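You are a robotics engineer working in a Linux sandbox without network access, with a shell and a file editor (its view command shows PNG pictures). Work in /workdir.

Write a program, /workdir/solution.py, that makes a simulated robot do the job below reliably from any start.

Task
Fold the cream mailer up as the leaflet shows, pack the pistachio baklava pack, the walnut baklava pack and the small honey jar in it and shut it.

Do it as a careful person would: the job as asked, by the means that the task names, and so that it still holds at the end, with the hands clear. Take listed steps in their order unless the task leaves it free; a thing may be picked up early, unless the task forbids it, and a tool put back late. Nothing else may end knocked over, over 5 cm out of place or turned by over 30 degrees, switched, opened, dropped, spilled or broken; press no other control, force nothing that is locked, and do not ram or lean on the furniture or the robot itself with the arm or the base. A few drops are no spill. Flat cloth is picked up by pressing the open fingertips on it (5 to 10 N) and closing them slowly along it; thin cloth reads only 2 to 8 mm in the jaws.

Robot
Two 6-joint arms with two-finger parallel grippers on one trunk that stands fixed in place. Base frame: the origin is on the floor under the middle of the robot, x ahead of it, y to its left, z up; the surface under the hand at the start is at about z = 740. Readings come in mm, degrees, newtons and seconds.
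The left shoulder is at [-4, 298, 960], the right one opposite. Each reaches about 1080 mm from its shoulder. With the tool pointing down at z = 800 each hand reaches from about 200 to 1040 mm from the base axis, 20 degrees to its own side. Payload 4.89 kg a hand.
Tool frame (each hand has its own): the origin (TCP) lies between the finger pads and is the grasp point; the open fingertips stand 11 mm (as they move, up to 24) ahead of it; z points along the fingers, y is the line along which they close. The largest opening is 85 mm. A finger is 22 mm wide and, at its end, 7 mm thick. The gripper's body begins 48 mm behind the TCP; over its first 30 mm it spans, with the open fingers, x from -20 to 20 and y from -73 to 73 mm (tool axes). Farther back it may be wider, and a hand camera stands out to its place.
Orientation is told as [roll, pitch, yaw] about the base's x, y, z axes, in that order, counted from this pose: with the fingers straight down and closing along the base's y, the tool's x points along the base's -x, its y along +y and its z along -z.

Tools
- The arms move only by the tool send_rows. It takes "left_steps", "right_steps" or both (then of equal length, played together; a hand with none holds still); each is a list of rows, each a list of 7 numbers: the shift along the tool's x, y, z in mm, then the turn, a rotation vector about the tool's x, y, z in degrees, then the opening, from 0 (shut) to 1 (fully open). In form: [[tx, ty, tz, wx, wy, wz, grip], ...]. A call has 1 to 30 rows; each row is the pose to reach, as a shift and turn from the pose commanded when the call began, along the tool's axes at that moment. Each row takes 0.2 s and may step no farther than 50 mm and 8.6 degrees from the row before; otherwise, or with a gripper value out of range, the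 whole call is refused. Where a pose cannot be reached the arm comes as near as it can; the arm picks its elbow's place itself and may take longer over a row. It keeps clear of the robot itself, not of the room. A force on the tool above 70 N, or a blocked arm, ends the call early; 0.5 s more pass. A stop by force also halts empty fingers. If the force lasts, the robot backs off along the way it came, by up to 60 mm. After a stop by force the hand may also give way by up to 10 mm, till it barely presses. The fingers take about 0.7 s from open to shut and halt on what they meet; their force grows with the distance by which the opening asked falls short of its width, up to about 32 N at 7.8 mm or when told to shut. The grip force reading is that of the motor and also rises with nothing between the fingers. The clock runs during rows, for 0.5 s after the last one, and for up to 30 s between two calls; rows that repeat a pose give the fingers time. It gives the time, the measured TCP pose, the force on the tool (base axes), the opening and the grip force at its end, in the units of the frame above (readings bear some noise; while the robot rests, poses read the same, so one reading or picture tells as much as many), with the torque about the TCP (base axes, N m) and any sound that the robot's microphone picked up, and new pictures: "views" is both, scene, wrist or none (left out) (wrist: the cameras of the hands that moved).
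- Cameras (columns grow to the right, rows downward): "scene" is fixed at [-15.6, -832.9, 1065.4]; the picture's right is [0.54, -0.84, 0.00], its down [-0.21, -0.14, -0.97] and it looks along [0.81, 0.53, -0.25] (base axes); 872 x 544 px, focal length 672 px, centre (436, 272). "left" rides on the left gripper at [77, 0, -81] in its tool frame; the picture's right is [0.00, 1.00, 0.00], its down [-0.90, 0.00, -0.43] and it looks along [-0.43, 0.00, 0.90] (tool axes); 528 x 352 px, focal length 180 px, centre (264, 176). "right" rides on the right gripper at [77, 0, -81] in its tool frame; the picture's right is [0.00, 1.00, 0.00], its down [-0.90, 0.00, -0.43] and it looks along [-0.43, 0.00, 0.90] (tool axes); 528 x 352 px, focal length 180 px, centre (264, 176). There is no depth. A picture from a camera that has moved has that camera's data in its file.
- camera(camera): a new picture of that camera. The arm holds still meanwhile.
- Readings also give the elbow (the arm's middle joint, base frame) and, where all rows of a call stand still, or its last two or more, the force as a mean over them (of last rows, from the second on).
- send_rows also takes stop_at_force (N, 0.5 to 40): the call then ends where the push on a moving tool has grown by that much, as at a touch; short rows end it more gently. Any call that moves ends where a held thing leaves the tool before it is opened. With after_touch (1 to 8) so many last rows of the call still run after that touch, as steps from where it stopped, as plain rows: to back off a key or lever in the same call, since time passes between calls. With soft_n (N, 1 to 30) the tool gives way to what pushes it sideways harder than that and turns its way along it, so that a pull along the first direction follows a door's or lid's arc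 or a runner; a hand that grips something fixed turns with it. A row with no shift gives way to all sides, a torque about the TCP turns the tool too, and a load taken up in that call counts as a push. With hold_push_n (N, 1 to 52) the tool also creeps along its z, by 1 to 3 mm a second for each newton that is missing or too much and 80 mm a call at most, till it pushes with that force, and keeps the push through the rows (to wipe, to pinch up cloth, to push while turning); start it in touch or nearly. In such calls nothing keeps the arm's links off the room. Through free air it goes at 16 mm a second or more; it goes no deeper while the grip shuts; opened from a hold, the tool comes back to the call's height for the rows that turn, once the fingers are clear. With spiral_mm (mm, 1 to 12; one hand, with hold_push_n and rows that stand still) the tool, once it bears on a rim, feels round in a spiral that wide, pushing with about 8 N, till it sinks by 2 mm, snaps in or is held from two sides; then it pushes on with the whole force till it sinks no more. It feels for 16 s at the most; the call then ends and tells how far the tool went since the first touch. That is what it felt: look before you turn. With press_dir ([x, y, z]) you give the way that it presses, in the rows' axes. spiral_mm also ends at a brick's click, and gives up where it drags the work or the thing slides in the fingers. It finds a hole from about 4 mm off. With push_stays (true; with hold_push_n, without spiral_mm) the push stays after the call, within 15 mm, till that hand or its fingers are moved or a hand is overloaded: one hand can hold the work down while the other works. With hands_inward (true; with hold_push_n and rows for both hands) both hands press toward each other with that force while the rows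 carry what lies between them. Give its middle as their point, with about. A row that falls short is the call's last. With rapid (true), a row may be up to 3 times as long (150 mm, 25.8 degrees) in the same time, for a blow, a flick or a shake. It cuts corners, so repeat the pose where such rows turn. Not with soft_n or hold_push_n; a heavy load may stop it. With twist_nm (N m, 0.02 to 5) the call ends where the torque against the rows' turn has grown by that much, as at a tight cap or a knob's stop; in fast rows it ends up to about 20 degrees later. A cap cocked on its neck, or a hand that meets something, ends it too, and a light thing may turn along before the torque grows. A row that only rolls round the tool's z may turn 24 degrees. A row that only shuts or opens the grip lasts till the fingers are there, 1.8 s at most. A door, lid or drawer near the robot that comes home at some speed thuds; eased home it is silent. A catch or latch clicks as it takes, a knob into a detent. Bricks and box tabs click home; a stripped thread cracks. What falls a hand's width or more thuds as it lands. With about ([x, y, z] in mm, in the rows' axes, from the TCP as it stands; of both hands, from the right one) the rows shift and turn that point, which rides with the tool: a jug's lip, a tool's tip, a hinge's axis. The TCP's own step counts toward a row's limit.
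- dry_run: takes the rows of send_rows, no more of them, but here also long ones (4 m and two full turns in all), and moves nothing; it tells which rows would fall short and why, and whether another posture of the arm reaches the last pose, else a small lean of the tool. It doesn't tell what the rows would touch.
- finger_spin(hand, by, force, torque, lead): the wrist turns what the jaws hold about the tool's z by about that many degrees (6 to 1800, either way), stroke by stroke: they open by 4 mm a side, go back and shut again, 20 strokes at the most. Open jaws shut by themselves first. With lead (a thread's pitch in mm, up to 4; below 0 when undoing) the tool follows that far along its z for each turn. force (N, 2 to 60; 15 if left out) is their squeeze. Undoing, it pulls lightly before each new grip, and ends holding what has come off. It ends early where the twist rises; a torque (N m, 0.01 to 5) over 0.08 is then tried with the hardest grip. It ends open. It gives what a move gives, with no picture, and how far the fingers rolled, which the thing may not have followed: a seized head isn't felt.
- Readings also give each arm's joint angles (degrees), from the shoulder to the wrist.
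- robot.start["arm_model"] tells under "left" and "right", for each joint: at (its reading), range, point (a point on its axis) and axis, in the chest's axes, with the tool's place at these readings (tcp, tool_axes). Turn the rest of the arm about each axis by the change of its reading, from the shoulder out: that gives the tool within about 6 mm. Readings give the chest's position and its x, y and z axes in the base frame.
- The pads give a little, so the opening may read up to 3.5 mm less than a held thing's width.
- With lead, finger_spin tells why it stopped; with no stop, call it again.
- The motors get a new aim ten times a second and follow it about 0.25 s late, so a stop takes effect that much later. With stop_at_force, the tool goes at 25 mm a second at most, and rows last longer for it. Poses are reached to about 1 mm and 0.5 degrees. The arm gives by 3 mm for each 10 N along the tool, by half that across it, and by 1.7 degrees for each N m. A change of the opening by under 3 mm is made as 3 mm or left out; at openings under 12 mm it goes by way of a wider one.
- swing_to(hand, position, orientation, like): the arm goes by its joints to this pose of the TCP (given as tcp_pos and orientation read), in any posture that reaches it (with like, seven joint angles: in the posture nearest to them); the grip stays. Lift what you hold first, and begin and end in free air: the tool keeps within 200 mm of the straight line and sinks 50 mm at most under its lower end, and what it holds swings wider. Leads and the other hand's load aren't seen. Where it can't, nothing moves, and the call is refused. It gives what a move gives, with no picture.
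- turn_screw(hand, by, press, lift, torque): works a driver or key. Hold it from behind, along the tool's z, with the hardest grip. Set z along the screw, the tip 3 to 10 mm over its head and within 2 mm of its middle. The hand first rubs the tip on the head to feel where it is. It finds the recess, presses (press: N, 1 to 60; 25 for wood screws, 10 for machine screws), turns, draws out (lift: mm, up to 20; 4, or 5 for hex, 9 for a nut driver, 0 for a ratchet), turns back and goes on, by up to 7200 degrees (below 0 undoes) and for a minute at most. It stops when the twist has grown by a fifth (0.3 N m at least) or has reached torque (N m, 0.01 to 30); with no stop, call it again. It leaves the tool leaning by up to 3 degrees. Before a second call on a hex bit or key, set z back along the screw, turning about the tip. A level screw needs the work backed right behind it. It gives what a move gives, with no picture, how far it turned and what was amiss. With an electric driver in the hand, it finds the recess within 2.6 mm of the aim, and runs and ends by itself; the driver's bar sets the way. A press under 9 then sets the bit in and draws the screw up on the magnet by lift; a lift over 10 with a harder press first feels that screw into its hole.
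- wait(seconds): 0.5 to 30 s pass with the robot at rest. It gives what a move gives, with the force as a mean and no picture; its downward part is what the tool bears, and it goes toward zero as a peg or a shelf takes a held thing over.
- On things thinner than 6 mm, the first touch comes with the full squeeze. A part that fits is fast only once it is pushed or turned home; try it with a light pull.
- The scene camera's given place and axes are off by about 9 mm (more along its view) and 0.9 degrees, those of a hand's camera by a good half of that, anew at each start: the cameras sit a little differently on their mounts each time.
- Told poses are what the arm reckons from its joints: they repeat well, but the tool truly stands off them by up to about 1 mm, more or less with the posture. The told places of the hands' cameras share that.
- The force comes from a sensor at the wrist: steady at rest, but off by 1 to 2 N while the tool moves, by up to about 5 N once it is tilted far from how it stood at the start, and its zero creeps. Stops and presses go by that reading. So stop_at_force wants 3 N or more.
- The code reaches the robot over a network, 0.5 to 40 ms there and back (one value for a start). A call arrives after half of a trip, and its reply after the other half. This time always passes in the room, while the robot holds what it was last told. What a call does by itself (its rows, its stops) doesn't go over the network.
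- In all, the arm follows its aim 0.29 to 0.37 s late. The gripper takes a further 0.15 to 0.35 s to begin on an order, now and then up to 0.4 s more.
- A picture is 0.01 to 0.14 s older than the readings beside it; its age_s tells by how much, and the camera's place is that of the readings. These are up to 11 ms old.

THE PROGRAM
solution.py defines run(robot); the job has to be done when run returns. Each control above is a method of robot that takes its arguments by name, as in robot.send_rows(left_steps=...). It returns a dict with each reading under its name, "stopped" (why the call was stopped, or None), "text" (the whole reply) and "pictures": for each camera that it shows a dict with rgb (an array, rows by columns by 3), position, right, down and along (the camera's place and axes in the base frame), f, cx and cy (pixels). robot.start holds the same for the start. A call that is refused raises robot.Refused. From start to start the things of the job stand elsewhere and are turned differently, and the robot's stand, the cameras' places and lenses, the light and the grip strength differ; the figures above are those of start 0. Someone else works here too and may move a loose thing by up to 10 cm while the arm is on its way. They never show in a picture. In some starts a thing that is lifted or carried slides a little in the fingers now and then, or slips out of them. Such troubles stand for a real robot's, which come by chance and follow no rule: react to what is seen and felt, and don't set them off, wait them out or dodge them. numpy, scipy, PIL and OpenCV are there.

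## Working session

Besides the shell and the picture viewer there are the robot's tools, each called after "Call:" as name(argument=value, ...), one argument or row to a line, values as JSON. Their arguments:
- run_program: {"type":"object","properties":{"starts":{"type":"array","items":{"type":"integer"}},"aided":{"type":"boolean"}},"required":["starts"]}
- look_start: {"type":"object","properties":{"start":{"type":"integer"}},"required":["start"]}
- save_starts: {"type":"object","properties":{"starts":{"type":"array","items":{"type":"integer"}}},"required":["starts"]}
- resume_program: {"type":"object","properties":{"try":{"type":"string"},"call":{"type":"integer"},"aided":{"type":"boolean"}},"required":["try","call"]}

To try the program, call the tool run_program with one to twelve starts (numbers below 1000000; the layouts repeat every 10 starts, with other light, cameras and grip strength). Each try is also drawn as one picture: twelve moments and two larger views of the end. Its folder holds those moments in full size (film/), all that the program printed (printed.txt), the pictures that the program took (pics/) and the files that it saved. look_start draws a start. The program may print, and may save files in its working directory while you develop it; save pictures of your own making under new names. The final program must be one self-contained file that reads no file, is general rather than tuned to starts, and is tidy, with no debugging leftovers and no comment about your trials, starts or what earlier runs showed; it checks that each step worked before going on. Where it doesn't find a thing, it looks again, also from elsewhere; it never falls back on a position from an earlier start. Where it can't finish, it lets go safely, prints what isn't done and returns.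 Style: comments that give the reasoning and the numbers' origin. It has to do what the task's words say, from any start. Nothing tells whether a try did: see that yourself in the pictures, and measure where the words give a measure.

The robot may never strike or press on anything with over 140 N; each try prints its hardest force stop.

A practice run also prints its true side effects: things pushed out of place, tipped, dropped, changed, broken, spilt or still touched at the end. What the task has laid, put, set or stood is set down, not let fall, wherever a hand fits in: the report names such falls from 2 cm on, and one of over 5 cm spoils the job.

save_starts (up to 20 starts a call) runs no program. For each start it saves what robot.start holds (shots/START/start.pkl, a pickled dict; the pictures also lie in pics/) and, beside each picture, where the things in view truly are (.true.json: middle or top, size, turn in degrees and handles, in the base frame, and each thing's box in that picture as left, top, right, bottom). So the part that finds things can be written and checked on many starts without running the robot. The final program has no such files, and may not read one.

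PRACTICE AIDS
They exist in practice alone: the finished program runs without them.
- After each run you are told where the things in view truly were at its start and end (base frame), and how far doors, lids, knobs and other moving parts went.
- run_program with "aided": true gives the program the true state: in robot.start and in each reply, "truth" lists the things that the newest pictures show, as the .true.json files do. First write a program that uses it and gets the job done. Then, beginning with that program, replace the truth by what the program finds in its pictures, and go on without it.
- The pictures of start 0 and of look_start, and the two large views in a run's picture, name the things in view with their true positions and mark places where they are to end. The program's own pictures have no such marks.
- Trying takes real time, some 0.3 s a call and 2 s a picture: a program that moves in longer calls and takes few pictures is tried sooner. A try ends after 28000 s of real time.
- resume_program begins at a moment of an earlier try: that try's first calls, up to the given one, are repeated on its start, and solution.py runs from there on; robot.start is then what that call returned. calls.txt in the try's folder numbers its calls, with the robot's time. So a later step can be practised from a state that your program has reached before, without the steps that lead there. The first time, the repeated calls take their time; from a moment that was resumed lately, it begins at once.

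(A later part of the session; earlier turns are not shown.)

```bash
cd /workdir && cat src/40_arms.py src/45_moves.py
```

```text
# ---------------------------------------------------------------- moving

def blend(hand, start, end, stride, degrees=8.0):
    """Poses from `start` to `end`, `stride` mm and `degrees` apart at most.

    The finger direction and the last joint are blended, so that joint never meets its stop.
    """
    (p0, R0), (p1, R1) = start, end
    spins = spin_of(hand, p0, R0), spin_of(hand, p1, R1)
    change = turn_vector(R0.T @ R1)
    count = int(max(1, np.ceil(norm(p1 - p0) / stride), np.ceil(norm(change) / degrees)))
    while True:
        poses = []
        for u in np.arange(1, count + 1) / count:
            p = p0 + (p1 - p0) * u
            if norm(change) < 20 and abs(spins[1] - spins[0]) < 90:
                poses.append((p, R0 @ cv2.Rodrigues(np.radians(change) * u)[0]))
            else:
                along = unit(R0[:, 2] + (R1[:, 2] - R0[:, 2]) * u)
                poses.append((p, with_spin(hand, p, along, spins[0] + (spins[1] - spins[0]) * u)))
        turns = [norm(turn_vector(a[1].T @ b[1])) for a, b in zip([start] + poses, poses)]
        if max(turns) <= 8.3 or count > 200:        # a row may turn 8.6 degrees
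            return poses
        count += 1 + count // 8


def distance_to_hand(points, tcp, R, gap):
    """Least distance from the points to the hand."""
    local = (points - tcp) @ R
    local = local[np.linalg.norm(local - [0, 0, -100], axis=1) < 230]
    least = 80.0
    for middle, axes, half in gripper_parts(gap) if len(local) else ():
        beyond = np.maximum(abs((local - middle) @ axes) - half, 0)
        least = min(least, np.sqrt((beyond ** 2).sum(1).min()))
    return least


def hand_points(tcp, R, gap):
    """Points on the hand: the corners of its parts and the thirds of their long edges."""
    spots = np.vstack([BOX_CORNERS, BOX_CORNERS * [1, 1, 1 / 3]])
    return tcp + np.vstack([m + (spots * half) @ axes.T for m, axes, half in gripper_parts(gap)]) @ R.T


class Arms:
    """The robot's controls in terms of base-frame poses (TCP, axes) and openings in mm."""

    def __init__(self, robot):
        self.robot = robot
        self.readings = dict(robot.start)
        self.aim = {hand: self.pose(hand) for hand in HANDS}
        self.opening = {hand: min(self.gap(hand), 85.0) for hand in HANDS}
        self.load = {hand: None for hand in HANDS}      # points of what it carries, in tool axes
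        self.fix = {camera: np.zeros(6) for camera in (*HANDS, 'scene')}
        self.clicks = 0         # heard so far
        self.push = {}          # hand: the force with which it was last left pressing

    def take(self, reply):
        self.readings.update({k: v for k, v in reply.items() if v is not None})
        self.clicks += str(reply.get('heard')).count('click')
        return reply

    def pose(self, hand):
        tilt = Rotation.from_euler('xyz', self.readings[hand + '_orientation'], degrees=True)
        return np.array(self.readings[hand + '_tcp_pos'], float), tilt.as_matrix() @ TOOL_DOWN

    def gap(self, hand):
        return float(self.readings[hand + '_finger_gap'])

    def force(self, hand):
        return np.array(self.readings[hand + '_ft_force'], float)

    def grips(self, hand):
        """Whether something keeps the fingers from closing as far as they were told."""
        return self.gap(hand) > self.opening[hand] + 2

    def has_lost(self, hand):
        return self.load[hand] is not None and not self.grips(hand)

    def view(self, camera, picture=None):
        if picture is None:
            picture = self.take(self.robot.camera(camera=camera))['pictures'][camera]
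        hands = {hand: (*self.pose(hand), self.gap(hand)) for hand in HANDS}
        return View(camera, picture, hands, self.fix[camera])

    def steps(self, hand, way, stride):
        """Rows (TCP, axes, opening) through poses (TCP, axes[, opening]), `stride` mm apart."""
        steps, here, opening = [], self.aim[hand], self.opening[hand]
        for tcp, R, *asked in way:
            part = blend(hand, here, (tcp, R), stride)
            openings = np.linspace(opening, asked[0] if asked else opening, len(part) + 1)[1:]
            steps += [(*pose, g) for pose, g in zip(part, openings)]
            here, opening = (tcp, R), openings[-1]
        return steps

    def play(self, steps, **options):
        """Send equally many rows for one hand or both, in as few calls as there may be."""
        done, total, jolts = 0, len(next(iter(steps.values()))), 0
        while done < total:
            # A turn vector is only clear below 180 degrees, so a long turn takes two calls.
            end = next((i for i in range(done, total) if i - done == 30 or any(
                norm(turn_vector(self.aim[hand][1].T @ steps[hand][i][1])) > 160 for hand in steps)), total)
            for hand in steps:
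                p0, R0 = self.aim[hand]
                options[hand + '_steps'] = [
                    np.r_[R0.T @ (p - p0), turn_vector(R0.T @ R), np.clip(g / 85, 0, 1)].tolist()
                    for p, R, g in steps[hand][done:end]]
            reply = self.take(self.robot.send_rows(**options))
            stopped = reply['stopped']
            if stopped:
                row = re.search(r'stopped in row (\d+)', reply['text'])
                end = min(end, done + int(row.group(1))) if row else end
            for hand in steps:
                *aim, self.opening[hand] = steps[hand][end - 1]
                self.aim[hand] = self.pose(hand) if stopped or 'hold_push_n' in options else tuple(aim)
            done = total if stopped else end
            # Card that snaps can jolt the hand that holds it down past the robot's force limit.
            jolted = [hand for hand in self.push if hand not in steps and jolts < 2
                      and re.search(f'{hand} hand.*its limit', reply['text'])]
            for hand in jolted:
                jolts += 1
                self.aim[hand] = self.pose(hand)
                self.press(hand, self.push[hand], 9)
            # Card that slides out from between the fingers passes for a lost load. Either way, go on.
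            if jolted or 'left the tool' in str(stopped) and not any(map(self.has_lost, steps)):
                steps = {hand: self.steps(hand, rows[end - 1:end], 12) + rows[end:] for hand, rows in steps.items()}
                done, total = 0, min(map(len, steps.values()))
        return reply

    def move(self, hand, way, stride=20.0, rest=0, **options):
        """Go through poses, then stay for `rest` rows."""
        steps = self.steps(hand, way, stride)
        last = steps[-1] if steps else (*self.aim[hand], self.opening[hand])
        return self.play({hand: steps + [last] * rest}, **options)

    def fly(self, hand, way, stride=45.0, rest=1):
        """Move through free air, where the pose reached is the best reckoning of the aim."""
        reply = self.move(hand, way, stride, rest)
        self.aim[hand] = self.pose(hand)
        return reply

    def wait(self, seconds):
        self.take(self.robot.wait(seconds=seconds))

    def grip(self, hand, opening):
        return self.move(hand, [(*self.aim[hand], opening)])

    def shift(self, hand, by, stride=20.0):
        tcp, R = self.aim[hand]
        return self.fly(hand, [(tcp + by, R)], stride)

    def press(self, hand, newtons, rows=7):
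        """From just above the work, press down and keep pressing while the other hand moves."""
        self.push[hand] = newtons
        down = (self.aim[hand][1].T @ -Z).tolist()
        return self.move(hand, [], rest=rows, hold_push_n=newtons, press_dir=down, push_stays=True)


# ---------------------------------------------------------------- the folds, as hand poses
# All are given for the right hand in the box frame and mirrored for the left. The finger and
# camera directions come from a search for the widest clearance between the hand's boxes and
# the card, within both arms' reach.
#
# A crease springs back by 0.455 of its bend plus 4 degrees (measured by bending and letting
# go), so a wall has to be bent to about 150 degrees to stay upright.

EDGE_Y = -32.0      # the table's edge under the blank: the front wall and a strip hang over it


def on_panel(angles, name, x, y):
    """A point of a panel's outer face (as placed in the flat blank), and the way into the card."""
    R, t = placed(angles)[name]
    return R @ [x, y, 0] + t, R[:, 2]


def pushing(keys, name, angle, angles=None):
    """Hand pose that holds a panel at `angle`; keys: (angle, x, y, fingers, camera)."""
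    (x, y), R = between(keys, angle)
    return fingertip_on(*on_panel({**(angles or {}), name: angle}, name, x, y), R), R


def pressing(x, y, R, gap=0.0, height=0.0):
    """Hand pose with the fingertips on the lying card at (x, y), or `height` above it."""
    return fingertip_on(np.array([x, y, CARD + height]), -Z, R, gap), R


def from_front(lean):
    return axes_from(leaning(Y, lean), -Y)


# A side wall only rolls in between walls that stand at 83 to 91.5 degrees: the ears of a wall
# that leans out jam its top, and a wall that leans in catches its inner layer. These are the
# angles to which the hands go for that; hand and wall give by 9 (front) and 13 (back) of them.
OVERBEND = {'back': 163, 'front': 158}

# The hand slips under the wing like a spatula and works in toward the back wall itself.
BACK_KEYS = [(42, 77, 128, -0.86, -0.25, -0.45, -0.25, -0.52, 0.82),
             (60, 77, 113, -0.87, -0.29, -0.40, -0.03, -0.73, 0.68),
             (90, 76, 106, -0.81, -0.29, -0.51, 0.05, -0.90, 0.43),
             (120, 55, 106, -0.69, -0.33, -0.65, 0.32, -0.94, 0.14),
             (150, 40, 106, -0.60, -0.31, -0.74, 0.54, -0.83, -0.10)]
FRONT_HAND = from_front(47)
FRONT_KEYS = [(angle, -14, y, *FRONT_HAND[:, 2], *FRONT_HAND[:, 0]) for angle, y in ((30, -107), (90, -101))]
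FRONT_HOLD = pressing(46, 16, axes_from((-0.48, 0.16, -0.86), (0.22, -0.93, -0.29)))
FLOOR_HOLD = pressing(24, 9, axes_from((-0.38, 0.17, -0.91), (0.75, -0.51, -0.41)))
WALL_KEYS = {'back': BACK_KEYS, 'front': [(a, 55, -103, -0.2, 0.25, -0.95, 0, -1, 0) for a in (0, 1)]}

# The fingertips circle an ear's crease: (angle, radius, height, fingers, camera). They stay low,
# as a push high up tips the wall until the ear digs into the floor. The ear leads by 17 degrees.
# An overbent wall leaves its ears bent back by up to 33 degrees, so the finger starts behind that.
EAR_KEYS = {'back ear': [(-50, 76, 26, -0.50, 0.53, -0.68, 0.3, -0.6, -0.7),
                         (-39, 57, 22, -0.52, 0.50, -0.68, 0.3, -0.65, -0.7),
                         (-25, 54, 21, -0.55, 0.48, -0.68, 0.3, -0.7, -0.7),
                         (30, 49, 18, -0.48, 0.37, -0.79, 0.3, -0.8, -0.6),
                         (90, 42, 14, -0.30, 0.28, -0.91, 0.5, -0.8, -0.4),
                         (148, 42, 15, -0.35, 0.33, -0.88, 0.4, -0.8, -0.4)],
            'front ear': [(-62, 46, 22, -0.12, 0.15, -0.98, 0, -1, 0),
                          (0, 42, 16, -0.15, 0.15, -0.98, 0, -1, 0),
                          (90, 42, 14, -0.28, 0.08, -0.96, 0, -1, 0),
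                          (148, 42, 14, -0.36, -0.06, -0.93, 0, -1, 0)]}


def round_ear(name, angle):
    (radius, height), R = between(EAR_KEYS[name], angle)
    tips = ([EAR_X, WALL_Y, height] + turn(Z, -angle) @ X * radius) * [1, 1 if name == 'back ear' else -1, 1]
    return tips - tip_ahead(0) * R[:, 2], R


def see_saw(edge_y, tilt):
    """Open fingers astride the table's edge: one tips the blank up, the other lays it down again.

    The overbent lid later meets this hand and is bent back a little, which makes room.
    """
    tcp, R = pressing(0, -2, turn(Z, 30) @ from_front(58), 85, 0.5)
    return edge_y * Y + turn(X, tilt) @ tcp, turn(X, tilt) @ R


def jaws(inner_x, gap, y, z, lean, yaw=0):
    """Pose and opening with the tip of the inner pad, the one toward the box, at (inner_x, y, z)."""
    R = turn(Z, yaw) @ from_front(lean)
    return np.array([inner_x, y, z]) + turn(Z, yaw) @ X * gap / 2 - tip_ahead(gap) * R[:, 2], R, gap


# One finger lifts the side from under its overhang and bends the top fold over; the other then
# comes down outside the wall and keeps it upright while the jaws shut on both layers.
SIDE_LIFT = [jaws(*row) for row in (
    (152, 85, -49, -32, 50, -22), (152, 85, -49, -8, 50, -22), (151, 85, -49, 6, 50, -22),
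    (144, 85, -49, 21, 50, -22), (133, 85, -48, 32, 50, -18), (120, 85, -46, 40, 50, -10), (108, 85, -45, 45, 48))]
SIDE_OVER = [jaws(*row) for row in (
    (108, 85, -41, 75, 43), (106, 85, -35, 110, 36), (91, 85, -32, 114, 33), (77, 85, -28, 111, 30),
    (59, 85, -20, 95, 26), (48, 78, -10, 76, 22), (45, 66, -2, 62, 20))]
SIDE_DOWN = [jaws(*row) for row in (
    (45, 54, 4, 52, 20), (47, 49, 8, 42, 20), (52, 44, 8, 30, 20), (60, 36, 8, 20, 20), (67, 29, 8, 13, 20))]
SIDE_PINCH = [jaws(80, 14, 8, 13, 20), jaws(89, 0, 8, 13, 20)]
ASTRIDE_SIDE = jaws(75, 30, 8, 13, 20)
OVER_SIDE = ASTRIDE_SIDE[0] - 85 * ASTRIDE_SIDE[1][:, 2], *ASTRIDE_SIDE[1:]
STRIP_X = 90        # the middle of a rolled wall
STRIP_PRESS = pressing(STRIP_X - 1.5, 0, from_front(20), 0, 64)

WALL_GRIP = jaws(77, 26, -8, 44, 20)


# ---------------------------------------------------------------- packing and shutting, as hand poses

UPRIGHT = {'back': 90, 'front': 90, 'lid': -10,
           **{(name, s): 90 for name in ('front ear', 'back ear', 'outer', 'top', 'inner') for s in (1, -1)}}
WIDTH = {PISTACHIO: 44, WALNUT: 44, JAR: 42}
# The knuckles fit between the side walls only near the middle. So each pack is set down there
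# and pushed aside, which leaves the jar a place and the wings 6 mm: (x set down, x pushed to).
PACK_PLACES = {PISTACHIO: (-18, -52), WALNUT: (18, -7)}
# Midway between the second pack and the wing; toward the front, so that the knuckles clear the lid.
JAR_X, JAR_Y = 47, -10


def holding(name, pose, tilt, level=0.0):
    """Base-frame hand pose round a thing; the fingers close along the pose's x and lean toward its y.

    The grip is high on the thing, so that the fingers' links stay above the box's walls.
    """
    R = turn(Z, pose[2]) @ from_front(tilt)
    tips = on_table(pose, [0, 7 * np.sin(np.radians(tilt)), level + (19 if name == JAR else 13)])
    return tips - tip_ahead(WIDTH[name]) * R[:, 2], R


def nudging(x):
    """Fingers a little apart, flat against the side of a pack whose middle is at x."""
    R = axes_from(leaning(Y, 8), X)
    return np.array([x + 22 + 11, -1, 15]) - tip_ahead(14) * R[:, 2], R, 14


def backstop(point, push, along, camera):
    """Shut fingertips against a wall, to keep the light box from sliding when pushed."""
    R = axes_from(along, camera)
    return fingertip_on(np.array(point), push, R), R


BACK_STOP = backstop([0, WALL_Y + CARD / 2, 45], -Y, (-0.4, -0.22, -0.89), (0.75, 0.65, 0))


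def on_wing(wing, lid):
    """Jaws on a wing's upper corner, leaning 15 degrees away from the lid so as to clear the tuck."""
    F, t = placed({'back': 90, 'lid': lid, ('wing', 1): wing})['wing', 1]
    R = F @ axes_from(turn(Z, -15) @ -Y, X)
    return F @ [WING_X + 26, LID_Y + 73, CARD / 2] + t - tip_ahead(0) * R[:, 2], R


# (wing, lid): the wings' roots pass between the side walls once the lid is at 22 degrees.
WING_PATH = [(25, 14), (70, 12), (96, 14), (95, 30), (93, 52)]


def astride_wing(wing, lid):
    """Jaws round the wing where it stands, but already turned as they will grip it: that saves reach."""
    (tcp, R), turned = on_wing(wing, lid), on_wing(*WING_PATH[0])[1]
    return tcp + tip_ahead(0) * (R[:, 2] - turned[:, 2]), turned


def from_aside(lean):
    """As from the front, but also pointing inward, which suits the far arm's reach."""
    return turn(X, lean) @ turn(Y, 18) @ from_front(0)


def rear_edge_at(point, lean):
    R = from_aside(lean)
    return point - R @ [-11, 0, tip_ahead(0)], R


def on_tuck(lid, tuck, lean, out):
    """The fingertips' rear edge on a spot of the tuck, `out` mm from its crease."""
    return rear_edge_at(on_panel({'back': 90, 'lid': lid, 'tuck': tuck}, 'tuck', 0, TUCK_Y + out)[0], lean)


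# A push on the stiff tuck's face only shuts the lid, so the tuck is first bent over the front wall.
TUCK_OVER_WALL = [on_tuck(87, tuck, 10, 42) for tuck in (*range(-24, 69, 6), 50, 35, 20, 0, -25)]
# (lid, tuck): the tuck's edge clears the front wall while the lid is short of 59 degrees.
TUCK_PATH = [(42, 36), (43, 64), (53, 92), (55, 119), (71, 114)]


def tuck_toggle(angles):
    """The fingers' side pushes the tuck's edge toward the lid's hinge, and comes back.

    As in a toggle, that raises the lid and bends the tuck to 119 degrees. The fingertips' places
    are (y, z); they start 16 mm or more below that edge and pass over the front wall.
    """
    low = on_panel({'back': 90, 'lid': 69, **angles}, 'tuck', 0, 282)[0][2] - 16
    places = [(y, min(z, low)) for y, z in ((-112, 78), (-99, 78), (-87, 62))]
    places += [(-76, 58), (-64, 68), (-34, 69), (-60, 82), (-80, 96), (-95, 100)]
    return [rear_edge_at(np.array([0, y, z]), 3) for y, z in places]


def on_lid(lid, out=95, lean=22, x=20):
    R = from_aside(lean)
    return fingertip_on(*on_panel({'back': 90, 'lid': lid}, 'lid', x, LID_Y + out), R), R


LID_HOLD = on_lid(88, 45, -8, 25)


def finely(path, step):
    """A table of angles with rows put in, so that none changes by more than `step` at a time."""
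    path = np.array(path, float)
    return np.vstack([path[:1]] + [np.linspace(a, b, int(np.ceil(abs(b - a).max() / step)) + 1)[1:]
                                   for a, b in zip(path, path[1:])])
```

```bash
cd /workdir && cat src/50_scene.py src/55_carry.py
```

```text
# ---------------------------------------------------------------- knowing the scene, getting about

def panel_points(corners):
    low, high = corners.min(0), corners.max(0)
    grid = np.stack(np.meshgrid(*(np.arange(a + 5, b, 10) for a, b in zip(low, high))), -1).reshape(-1, 2)
    points = np.vstack([corners, along_outline(corners, 6)[0], grid[depth_in(corners, grid) > 3]])
    return np.c_[points, np.full(len(points), CARD / 2)]


PANEL_POINTS = {name: panel_points(panel[3]) for name, panel in PANELS.items()}


def card_points(angles):
    frames = placed(angles)
    return np.vstack([points @ frames[name][0].T + frames[name][1] for name, points in PANEL_POINTS.items()])


def thing_points(name, pose):
    shape = THINGS[name][0]
    rim = along_outline(convex(shape[:, :2]), 8)[0]
    return on_table(pose, prism(np.vstack([rim, rim / 2]), shape[:, 2].max()))


def robot_points(hand, pose, gap):
    """Points on a hand and on the skin of its wrist and forearm."""
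    ball = np.vstack([np.eye(3), -np.eye(3), BOX_CORNERS / np.sqrt(3)])
    skin = arm_points(hand, *pose)[2:, None] + (ARM_RADIUS - 10) * ball
    return np.vstack([hand_points(*pose, gap), skin.reshape(-1, 3)])


def arm_room(hand, pose, obstacles):
    return min(obstacles.query(arm_points(hand, *pose), distance_upper_bound=200)[0].min(), 200) - ARM_RADIUS


# (up, back toward the shoulder), shortest first; the upright lid is 230 mm high.
DETOURS = ((0, 0), (50, 0), (30, 60), (110, 30), (60, 140), (190, 70), (150, 200), (280, 130))
LIFTS = (0, 20, 42, 55, 75, 100, 140, 190, 240)       # for a load; 42 takes it over a wall

# Camera places in the box frame, from which the floor, the walls and the lid all show.
EYES = np.array([(140, -195, 225), (90, -170, 300), (180, -170, 230), (60, -240, 240)], float)
HIGH_EYES = np.array([(25, -115, 300), (50, -140, 330), (90, -170, 300)], float)     # to see what is in it


def looking(hand, target, distance, tilt, spin):
    """Hand pose that has a point in the part of the picture that the fingers leave free."""
    toward = unit([-0.27, 0, 1])
    while True:
        tcp = target + 250 * Z
        for _ in range(3):
            R = with_spin(hand, tcp, leaning(target - SHOULDER[hand], tilt), spin)
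            tcp = target - R @ (CAMERA_MOUNT + distance * toward)
        if stretch(hand, tcp, R) < FULL_STRETCH - 30 or tilt > 55:
            return tcp, R
        tilt += 4


class Scene:
    """What is known of the table, the mailer and the things, and how the hands get about in it."""

    def __init__(self, robot):
        self.arms = Arms(robot)
        self.box = None         # the mailer's pose
        self.angles = {}        # its creases; none listed lie flat
        self.edge = None        # a pose on the table's edge
        self.things = {}        # name: pose, while it stands on the table
        self.surveyed = []      # views of the table before anything was moved
        self.home = dict(self.arms.aim)

    def in_base(self, side, tcp, R, box=None):
        """Base-frame pose of a right-hand pose in the box frame, mirrored to `side`."""
        box = self.box if box is None else box
        tcp, R = mirrored(side, tcp, R)
        return on_table(box, tcp), turn(Z, box[2]) @ R

    def standing(self, card=None, without=None):
        """Points on the things and on the mailer (or on `card` in its stead)."""
        if card is None:
            card = [] if self.box is None else on_table(self.box, card_points(self.angles))
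        return np.vstack([np.reshape(card, (-1, 3))] + [thing_points(name, pose) for name, pose in self.things.items()
                                                        if name != without])

    def straying(self, hand, pose, anywhere=False):
        """How far the forearm swings out beyond where it began.

        As a rule that only counts where furniture may stand: beside the table and off the robot's base.
        """
        start, now = (arm_points(hand, *p)[9:] - SHOULDER[hand] for p in (self.home[hand], pose))
        outward = unit(np.cross(Z, start[0])) * np.sign(SHOULDER[hand][1])
        counts = np.linalg.norm(now[:, :2], axis=1) > 250
        if self.edge is not None:
            counts &= relative(self.edge, now + SHOULDER[hand])[:, 1] < 0
        return (now[counts | anywhere] @ outward).max(initial=0)

    def clearance(self, hand, pose, gap, obstacles):
        """Room round the hand, its load and its arm at a pose; below 0 where the arm cannot reach it."""
        points, rooms = hand_points(*pose, gap), [arm_room(hand, pose, obstacles)]
        if self.arms.load[hand] is not None:
            load = pose[0] + self.arms.load[hand] @ pose[1].T
            points = np.vstack([points, load])
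            rooms.append(obstacles.query(load)[0].min() + 8)        # a load may pass closer than a hand
        over = points[:, 2] - TABLE
        if self.edge is not None:
            over = np.maximum(over, -relative(self.edge, points)[:, 1])
        return min(*rooms, distance_to_hand(obstacles.data, *pose, gap), over.min(), 4 * spare_reach(hand, *pose))

    def obstacles(self, hand):
        """What a hand has to keep clear of now."""
        other = OTHER[hand]
        arm = robot_points(other, self.arms.pose(other), self.arms.opening[other])
        return cKDTree(np.vstack([self.standing(), arm]))

    def free_way(self, hand, tcp, R, gap):
        """Corners of the shortest of some detours to a pose that keeps the hand clear."""
        arms, obstacles = self.arms, self.obstacles(hand)
        start, end = arms.aim[hand], (tcp, R)
        gaps = {arms.opening[hand], gap}
        allowed = max(self.straying(hand, pose, anywhere=True) for pose in (start, end)) + 32

        def room(pose):
            return min(allowed - self.straying(hand, pose), *(self.clearance(hand, pose, g, obstacles) for g in gaps))

        def eased(pose, up, back):
            homeward = unit((SHOULDER[hand] - pose[0]) * [1, 1, 0])
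            return pose[0] + up * Z + back * homeward, pose[1]

        ends = [(pose[0], room(pose) - 2) for pose in (start, end)]

        def wanted(pose):       # either end may be tight, but the way has to widen from there
            return min(25, *(tight + 0.2 * norm(pose[0] - place) for place, tight in ends))

        low = arms.load[hand] is not None and self.low_way(hand, end, lambda pose: room(pose) - wanted(pose))
        if low:
            return low
        options = []
        for (at_start, at_end), (up, back) in product(product((1, 0), repeat=2), DETOURS):
            corners = [eased(start, up, back * at_start), eased(end, up, back * at_end), end] if up else [end]
            poses = [p for a, b in zip([start] + corners, corners) for p in blend(hand, a, b, 18)]
            rooms = np.array([room(pose) for pose in poses])
            if rooms.min() >= min(2, *map(last, ends)):
                options.append(((rooms - [wanted(pose) for pose in poses]).min(), corners))
                if options[-1][0] >= 0:
                    break
        if not options:
            raise Trouble(f'the {hand} hand finds no free way')
        return [(*corner, gap) for corner in max(options, key=first)[1]]

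    def low_way(self, hand, end, slack):
        """Poses that keep a load low and well inside the table's edge, so that a slip does no harm.

        Each of some routes is raised just where `slack` is wanting; the least risky one is taken.
        """
        start, load = self.arms.aim[hand], self.arms.load[hand]
        rise = max(end[0][2] - start[0][2], 0)
        foot = end[0] - rise * Z, end[1]
        line = foot[0] - start[0]
        across = np.cross(Z, line) / max(norm(line), 1)
        routes = [[start, foot]] + [[start, (start[0] + share * line + bow * across, end[1]), foot]
                                    for share, bow in product((0.35, 0.7), (0, 60, -60, 130, -130, 220, -220))]
        options = []
        for corners in routes:
            poses = [p for a, b in zip(corners, corners[1:]) for p in blend(hand, a, b, 25)]
            lifts = []
            for tcp, R in poses[:-1]:
                lifts.append(next((up for up in LIFTS if slack((tcp + up * Z, R)) >= 0), None))
                if lifts[-1] is None:
                    break
            else:
                run = np.cumsum([norm(a[0] - b[0]) for a, b in zip([start] + poses, poses)])
                lifts = (np.r_[lifts, rise] - abs(run[:, None] - run)).max(1)      # ramps of 45 degrees
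                poses = [(tcp + up * Z, R) for (tcp, R), up in zip(poses, lifts)]
                places = np.array([relative(self.edge, tcp + R @ load.mean(0)) for tcp, R in poses])
                # What falls may tumble about as far as it fell.
                risk = (places[:, 2] / 60) ** 2 + (np.maximum(places[:, 2] - places[:, 1], 0) / 30) ** 2
                options.append((risk.sum(), poses + [end]))
        return next((poses for _, poses in sorted(options, key=first) if min(map(slack, poses)) > -3), None)

    def travel(self, hand, tcp, R, gap):
        """Take a hand to a pose, or as far as it gets before it loses its load."""
        for _ in range(3):
            self.arms.fly(hand, self.free_way(hand, tcp, R, gap), rest=2)
            if norm(self.arms.pose(hand)[0] - tcp) < 3 or self.arms.has_lost(hand):
                return
        raise Trouble(f'the {hand} hand does not get where it should')

    def parking(self, hand):
        """A pose out of the other hand's way: high up and drawn back from the box toward the shoulder."""
        work = self.home[hand][0] if self.box is None else self.box
        toward = np.r_[work[:2] - SHOULDER[hand][:2], 0]
        tcp = SHOULDER[hand] + np.clip(norm(toward) - 250, 350, 440) * unit(toward) + 70 * Z
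        return tcp, with_spin(hand, tcp, leaning(toward, 10), 0)

    def park(self, hand):
        self.travel(hand, *self.parking(hand), 85)

    def surroundings(self, card=None, without=None):
        """For each hand, what it has to keep clear of once the other one is parked."""
        standing = self.standing(card, without)
        return {OTHER[hand]: cKDTree(np.vstack([standing, robot_points(hand, self.parking(hand), 85)]))
                for hand in HANDS}

    def look_at(self, spot, distance):
        """A view of a spot from the nearer hand, unless only the other one gets there without straying."""
        obstacles, options = self.surroundings(), []
        for hand, more, spin in product(HANDS, (0, 80), (0, 60, -60)):
            pose = looking(hand, spot, distance + more, 15, spin)
            if self.clearance(hand, pose, 85, obstacles[hand]) > 30:
                options.append(((self.straying(hand, pose) > 15, hand != self.near_hand(spot), more), hand, pose))
        if not options:
            return []
        _, hand, pose = min(options, key=first)
        self.park(OTHER[hand])
        self.arms.fly(hand, self.free_way(hand, *pose, 85), rest=2)
        return [self.arms.view(hand)]

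    def spreads(self, doubted=()):
        """The creases that are free to move, and by how much they may fall short of what is noted."""
        rolled = [s for s in HAND_OF if self.angles.get(('inner', s), 0) > 70]
        locked = [(name, s) for s in rolled for name in ('outer', 'top', 'inner', 'front ear', 'back ear')]
        locked += ['back', 'front'] if len(rolled) == 2 else []
        return {name: max(angle + 10, 30) if name in doubted else 8 for name, angle in self.angles.items()
                if name in doubted or name not in locked}

    def see_box(self, side, *doubted, eyes=EYES):
        """Look at the partly folded mailer from a front corner; note its pose and its folds."""
        hand = HAND_OF[side]
        for eye in eyes:
            R = axes_from([20, 10, 35] - eye, -Z) @ turn(Y, 18)
            pose = self.in_base(side, eye - R @ CAMERA_MOUNT, R)
            if self.clearance(hand, pose, 85, self.obstacles(hand)) < 15 or abs(spin_of(hand, *pose)) > 170:
                continue
            self.travel(hand, *pose, 85)
            view = self.arms.view(hand)
            fit = fit_mailer(view, self.box, self.angles, self.spreads(doubted))
            self.keep(hand, view, fit, doubted)     # dev
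            if fit.match > 1.7 * BY_CHANCE:
                self.box, self.angles = fit.pose, dict(fit.angles)
                return view
        raise Trouble('the mailer is lost from sight')

    def near_hand(self, point):
        return min(HANDS, key=lambda hand: norm(point[:2] - SHOULDER[hand][:2]))

    # ------------------------------------------------------------ the first survey

    def spot_blank(self):
        """A rough pose of the flat blank: from the pictures at hand, else by looking about."""
        pictures = self.arms.robot.start['pictures']
        found = [search_blank(self.arms.view(camera, pictures[camera]))
                 for camera in (*HANDS, 'scene') if camera in pictures]
        spots = [np.array([x, y, TABLE]) for x in (700, 900) for y in (0, -350, 350)]
        while True:
            for pose, _ in found:
                # Clutter matches up to 0.47, so it takes one good view or two that agree.
                if sum(match for other, match in found if norm(apart(pose, other) * [1, 1, 6]) < 90) > 0.55:
                    return pose
            if not spots:
                raise Trouble('the flat mailer is not to be seen')
            found += map(search_blank, self.look_at(spots.pop(0), 430))

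    def see_blank(self, hand, distance=380, spin=0):
        """Look at the flat blank and note its pose; gives the view."""
        # A camera that is not yet trued up may be 15 mm off, so that less of the rim agrees.
        enough = 0.4 if self.arms.fix[hand].any() else 0.15
        for attempt in range(4):
            middle = on_table(self.box, 60 * Y)
            self.travel(hand, *looking(hand, middle, distance + 25 * attempt, 0, spin - 30 * attempt), 85)
            view = self.arms.view(hand)
            fit = fit_blank(view, self.box)
            if fit[1] < 0.6:
                fit = max(fit, fit_blank(view, search_blank(view)[0]), key=last)
            if fit[1] > enough:
                self.box = fit[0]
                return view
        raise Trouble('the flat mailer is lost from sight')

    def survey(self):
        """Find the blank, true both hand cameras up on it, then find the edge and the things."""
        self.box = self.spot_blank()
        near = self.near_hand(self.box)
        seen = self.surveyed
        for hand in (OTHER[near], near):
            self.park(OTHER[hand])
            for _ in range(3):      # views that disagree mean that the blank was moved meanwhile
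                views, poses = [], []
                for distance, spin in ((340, -65), (400, 0), (340, 65)):
                    views.append(self.see_blank(hand, distance, spin))
                    poses.append(self.box)
                fix, pose, misfit = calibrate(views, poses)
                if misfit < 0.45:       # pixels; a blank that lies still fits to about 0.2
                    break
            else:
                raise Trouble(f'the {hand} camera gives no steady view of the mailer')
            self.arms.fix[hand], self.box = fix, pose
            seen += views
        self.edge = find_table_edge(seen, self.box)
        if self.edge is None:
            raise Trouble("the table's edge is not to be seen")
        for name in THINGS:
            self.find(name, seen)

    def find(self, name, views=()):
        """Note a thing's pose: from the given views, else by looking along the table."""
        here = relative(self.edge, on_table(self.box, np.zeros(3)))[0]
        likely = 1 if name == JAR else -1
        spots = [on_table(self.edge, [here + side * x, y, 0])
                 for x, y in ((300, 150), (330, 330), (480, 150)) for side in (likely, -likely)]
        expected = self.things.pop(name, None)
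        if expected is not None:
            spots.insert(0, on_table(expected, np.zeros(3)))
        while True:
            fits = [f for f in (find_thing(view, name, self.edge, expected) for view in views) if f]
            if fits:
                self.things[name] = max(fits, key=last)[0]
                return self.things[name]
            if not spots:
                raise Trouble(f'the {name} is not to be seen')
            views = self.look_at(spots.pop(0), 330)


# ---------------------------------------------------------------- carrying things

# Leaning adds reach. Beyond 35 degrees the hand meets the box's front wall, beyond 45 the table.
TILTS = (0, 10, 20, 28, 35, 45)
STAND_OFF = 100     # from here a thing shows whole between the open fingers


def best_way(there, back):
    """(margin, hand, hand pose at one place, at the other) for the hand and tilt that suit both best."""
    return max(((min(there[key][0], back[key][0]) - 0.3 * key[1], key[0], there[key][1], back[key][1])
                for key in there if key in back), key=first)


class Carrier(Scene):
    """Picking things up and setting them down."""

    carried = None      # the thing last picked up
    origin = None       # the hand pose at which that was

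    def margin(self, hand, pose, obstacles):
        """How well a gripping pose suits the arm, in mm; the fingers' own room counts fivefold."""
        tcp, R = pose
        spin = abs(spin_of(hand, tcp, R))
        margin = min(spare_reach(hand, tcp, R), spare_reach(hand, tcp + 90 * Z, R), 160 - spin, 70)
        if margin > 0 and obstacles is not None:
            near = obstacles[hand]
            margin = min(margin, arm_room(hand, pose, near), 5 * distance_to_hand(near.data, *pose, 64))
        if margin > 0 and self.straying(hand, pose) > 15:       # only if the other hand is much worse off
            margin *= 0.45
        return margin - 0.02 * spin

    def ways(self, name, poses, tilts, level=0.0, obstacles=None):
        """(hand, tilt): (margin, hand pose), for the best of some poses."""
        return {(hand, tilt): max(((self.margin(hand, grip, obstacles), grip)
                                   for grip in (holding(name, pose, tilt, level) for pose in poses)), key=first)
                for hand in HANDS for tilt in tilts}

    def ways_on_table(self, name, pose, card=None):
        yaws = range(0, 360, 30) if name == JAR else (90, 270)      # a pack fits the jaws only across
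        return self.ways(name, [pose + [0, 0, yaw] for yaw in yaws], TILTS, 0, self.surroundings(card, name))

    def ways_in_box(self, name, box, side):
        """Packs go in lengthwise from front to back, leaning away from the lid; the jar is held across."""
        x, y = (JAR_X, JAR_Y) if name == JAR else (PACK_PLACES[name][0], 0)
        yaws, tilts = ((90, 270), TILTS[:2]) if name == JAR else ((0,), TILTS[:-1])
        spot = on_table(box, [side * x, y, 0])[:2]
        return self.ways(name, [np.r_[spot, box[2] + yaw] for yaw in yaws], tilts, CARD)

    def bare(self, points):
        """Whether the survey's pictures show nothing but table at these points."""
        for view in sorted(self.surveyed, key=lambda view: norm(view.eye - points.mean(0))):
            if view.shows(view.project(points), 2).all():
                return looks_like_table(view, points, self.edge)
        return False

    def draw_aside(self, name, goal):
        """Slide a thing that cannot be gripped to where it can, with the fingertips on its top."""
        pose, height = self.things[name], THINGS[name][0][:, 2].max()
        standing, obstacles = cKDTree(self.standing(without=name)), self.surroundings(without=name)
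        shifts = [np.r_[turn(Z, a)[:2, 0] * d, 0] for d in (40, 75, 110, 150, 200) for a in range(0, 360, 30)]

        def free(shift):
            swept = np.vstack([thing_points(name, pose + u * shift) for u in (0.4, 0.7, 1)])
            return standing.query(swept)[0].min() > 10 and relative(self.edge, swept)[:, 1].min() > 10

        def merit(shift):       # no farther than it takes for an easy grip
            return min(best_way(self.ways_on_table(name, pose + shift), goal)[0], 35) - 0.03 * norm(shift)

        margin, shift = max(((merit(shift), shift) for shift in shifts if free(shift)), key=first, default=(-1, None))
        top, options = on_table(pose, height * Z), []
        for hand in HANDS:
            for lean, spin in product((10, 25, 40, 55), (0, 90, -90)):
                R = with_spin(hand, top, leaning(top - SHOULDER[hand], lean), spin)
                tcp = fingertip_on(top, -Z, R)
                if margin > 0:
                    room = min(self.clearance(hand, (tcp + by, R), 0, obstacles[hand]) for by in (0 * Z, 40 * Z, shift))
                    share = 0.45 if self.straying(hand, (tcp, R)) > 15 else 1
                    options.append((min(room, 20) * share - 0.05 * lean, hand, tcp, R))
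        room, hand, tcp, R = max(options, key=first, default=(-1, None, None, None))
        if room < 0:
            raise Trouble(f'the {name} is out of reach')
        print('  draw', name, hand, shift, margin, room)        # dev
        self.park(OTHER[hand])
        self.travel(hand, tcp + 35 * Z, R, 0)
        self.arms.move(hand, [(tcp + 2 * Z, R)], 15)
        self.arms.press(hand, 11)       # the reading of a leaning hand may be 5 N off
        self.arms.move(hand, [(self.arms.aim[hand][0] + shift, R)], 8, 2,
                       hold_push_n=11, press_dir=(R.T @ -Z).tolist())
        self.arms.shift(hand, 40 * Z)
        self.things[name] = pose + shift
        self.find(name)

    def pick_up(self, name, goal):
        """Grip a thing and lift it; gives the hand, and its pose for setting the thing down."""
        for _ in range(8):
            margin, hand, grip, place = best_way(self.ways_on_table(name, self.things[name]), goal)
            print('  pick', name, hand, margin, grip[1][:, 2])      # dev
            if margin < -4:
                self.draw_aside(name, goal)
            elif self.lift(name, hand, *grip):
                return hand, place
        raise Trouble(f'the {name} cannot be picked up')

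    def lift(self, name, hand, tcp, R):
        """One try at a grip; if it fails, the thing's pose is noted anew."""
        arms, before = self.arms, self.things[name]
        self.park(OTHER[hand])
        self.travel(hand, tcp - STAND_OFF * R[:, 2], R, 85)
        seen = find_thing(arms.view(hand), name, self.edge, before)
        if seen is None:
            self.find(name)
            return False
        self.things[name] = pose = seen[0]
        change = np.r_[pose[:2] - before[:2], 0 if name == JAR else wrap(pose[2] - before[2], 180)]
        print('  seen', seen, change)       # dev
        if norm(change) > 10:       # moved meanwhile: the grip has to be chosen anew
            return False
        tcp, R = on_table(before + change, relative(before, tcp)), turn(Z, change[2]) @ R
        if not (arms.move(hand, [(tcp - 45 * R[:, 2], R, 64)], 25)['stopped']
                or arms.move(hand, [(tcp, R)], 5, stop_at_force=8)['stopped']):
            arms.move(hand, [(tcp, R, WIDTH[name] - 7)], rest=3)        # 7 mm short gives nearly the full grip
            print('  gap', arms.gap(hand), arms.readings[hand + '_finger_force'])       # dev
            if abs(arms.gap(hand) - WIDTH[name]) < 4:       # the pads give by up to 3.5 mm
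                arms.load[hand] = (thing_points(name, pose) - tcp) @ R
                arms.move(hand, [(tcp + 8 * Z, R), (tcp + 40 * Z, R)], 12, rest=2)
                if arms.grips(hand):
                    self.carried, self.origin = name, (tcp, R)
                    del self.things[name]
                    return True
        self.let_go(hand, 64)
        self.find(name)
        return False

    def let_go(self, hand, gap, aside=0 * Y):
        tcp, R = self.arms.aim[hand]
        self.arms.load[hand] = None
        self.arms.move(hand, [(tcp, R, gap)], rest=2)
        self.arms.fly(hand, [(tcp + 75 * Z, R), (tcp + 75 * Z + aside, R)], 20)

    def set_down(self, hand, name, tcp, R, over=40, aside=0 * Y):
        """Carry a thing over its place and lower it till it stands; tells if it got there.

        The hand comes and goes `over` mm higher, by way of a spot `aside` from there. Where the
        thing is let go, or lost on the way, is noted as its pose.
        """
        arms = self.arms
        self.travel(hand, tcp + over * Z + aside, R, arms.opening[hand])
        self.held(hand, name, tcp, R)       # dev
        if arms.grips(hand):
            arms.move(hand, [(tcp + over * Z, R), (tcp + 12 * Z, R)], 5, stop_at_force=6)
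        if arms.grips(hand) and arms.pose(hand)[0][2] < tcp[2] + 18:
            arms.move(hand, [(tcp - 4 * Z, R)], 3, stop_at_force=4)
        print('  down', arms.pose(hand)[0] - tcp, arms.force(hand))     # dev
        if arms.grips(hand) and arms.pose(hand)[0][2] > tcp[2] + 18:      # something is in the way
            arms.move(hand, [(tcp + over * Z, R), (tcp + over * Z + aside, R)], 12)
            if norm(tcp - self.origin[0]) < 1:
                raise Trouble(f'the {name} finds no place to stand')
            self.set_down(hand, name, *self.origin)
            return False
        held = arms.grips(hand)
        self.things[name] = np.r_[arms.pose(hand)[0][:2], 0]
        self.let_go(hand, WIDTH[name] + 7, aside)
        return held
```

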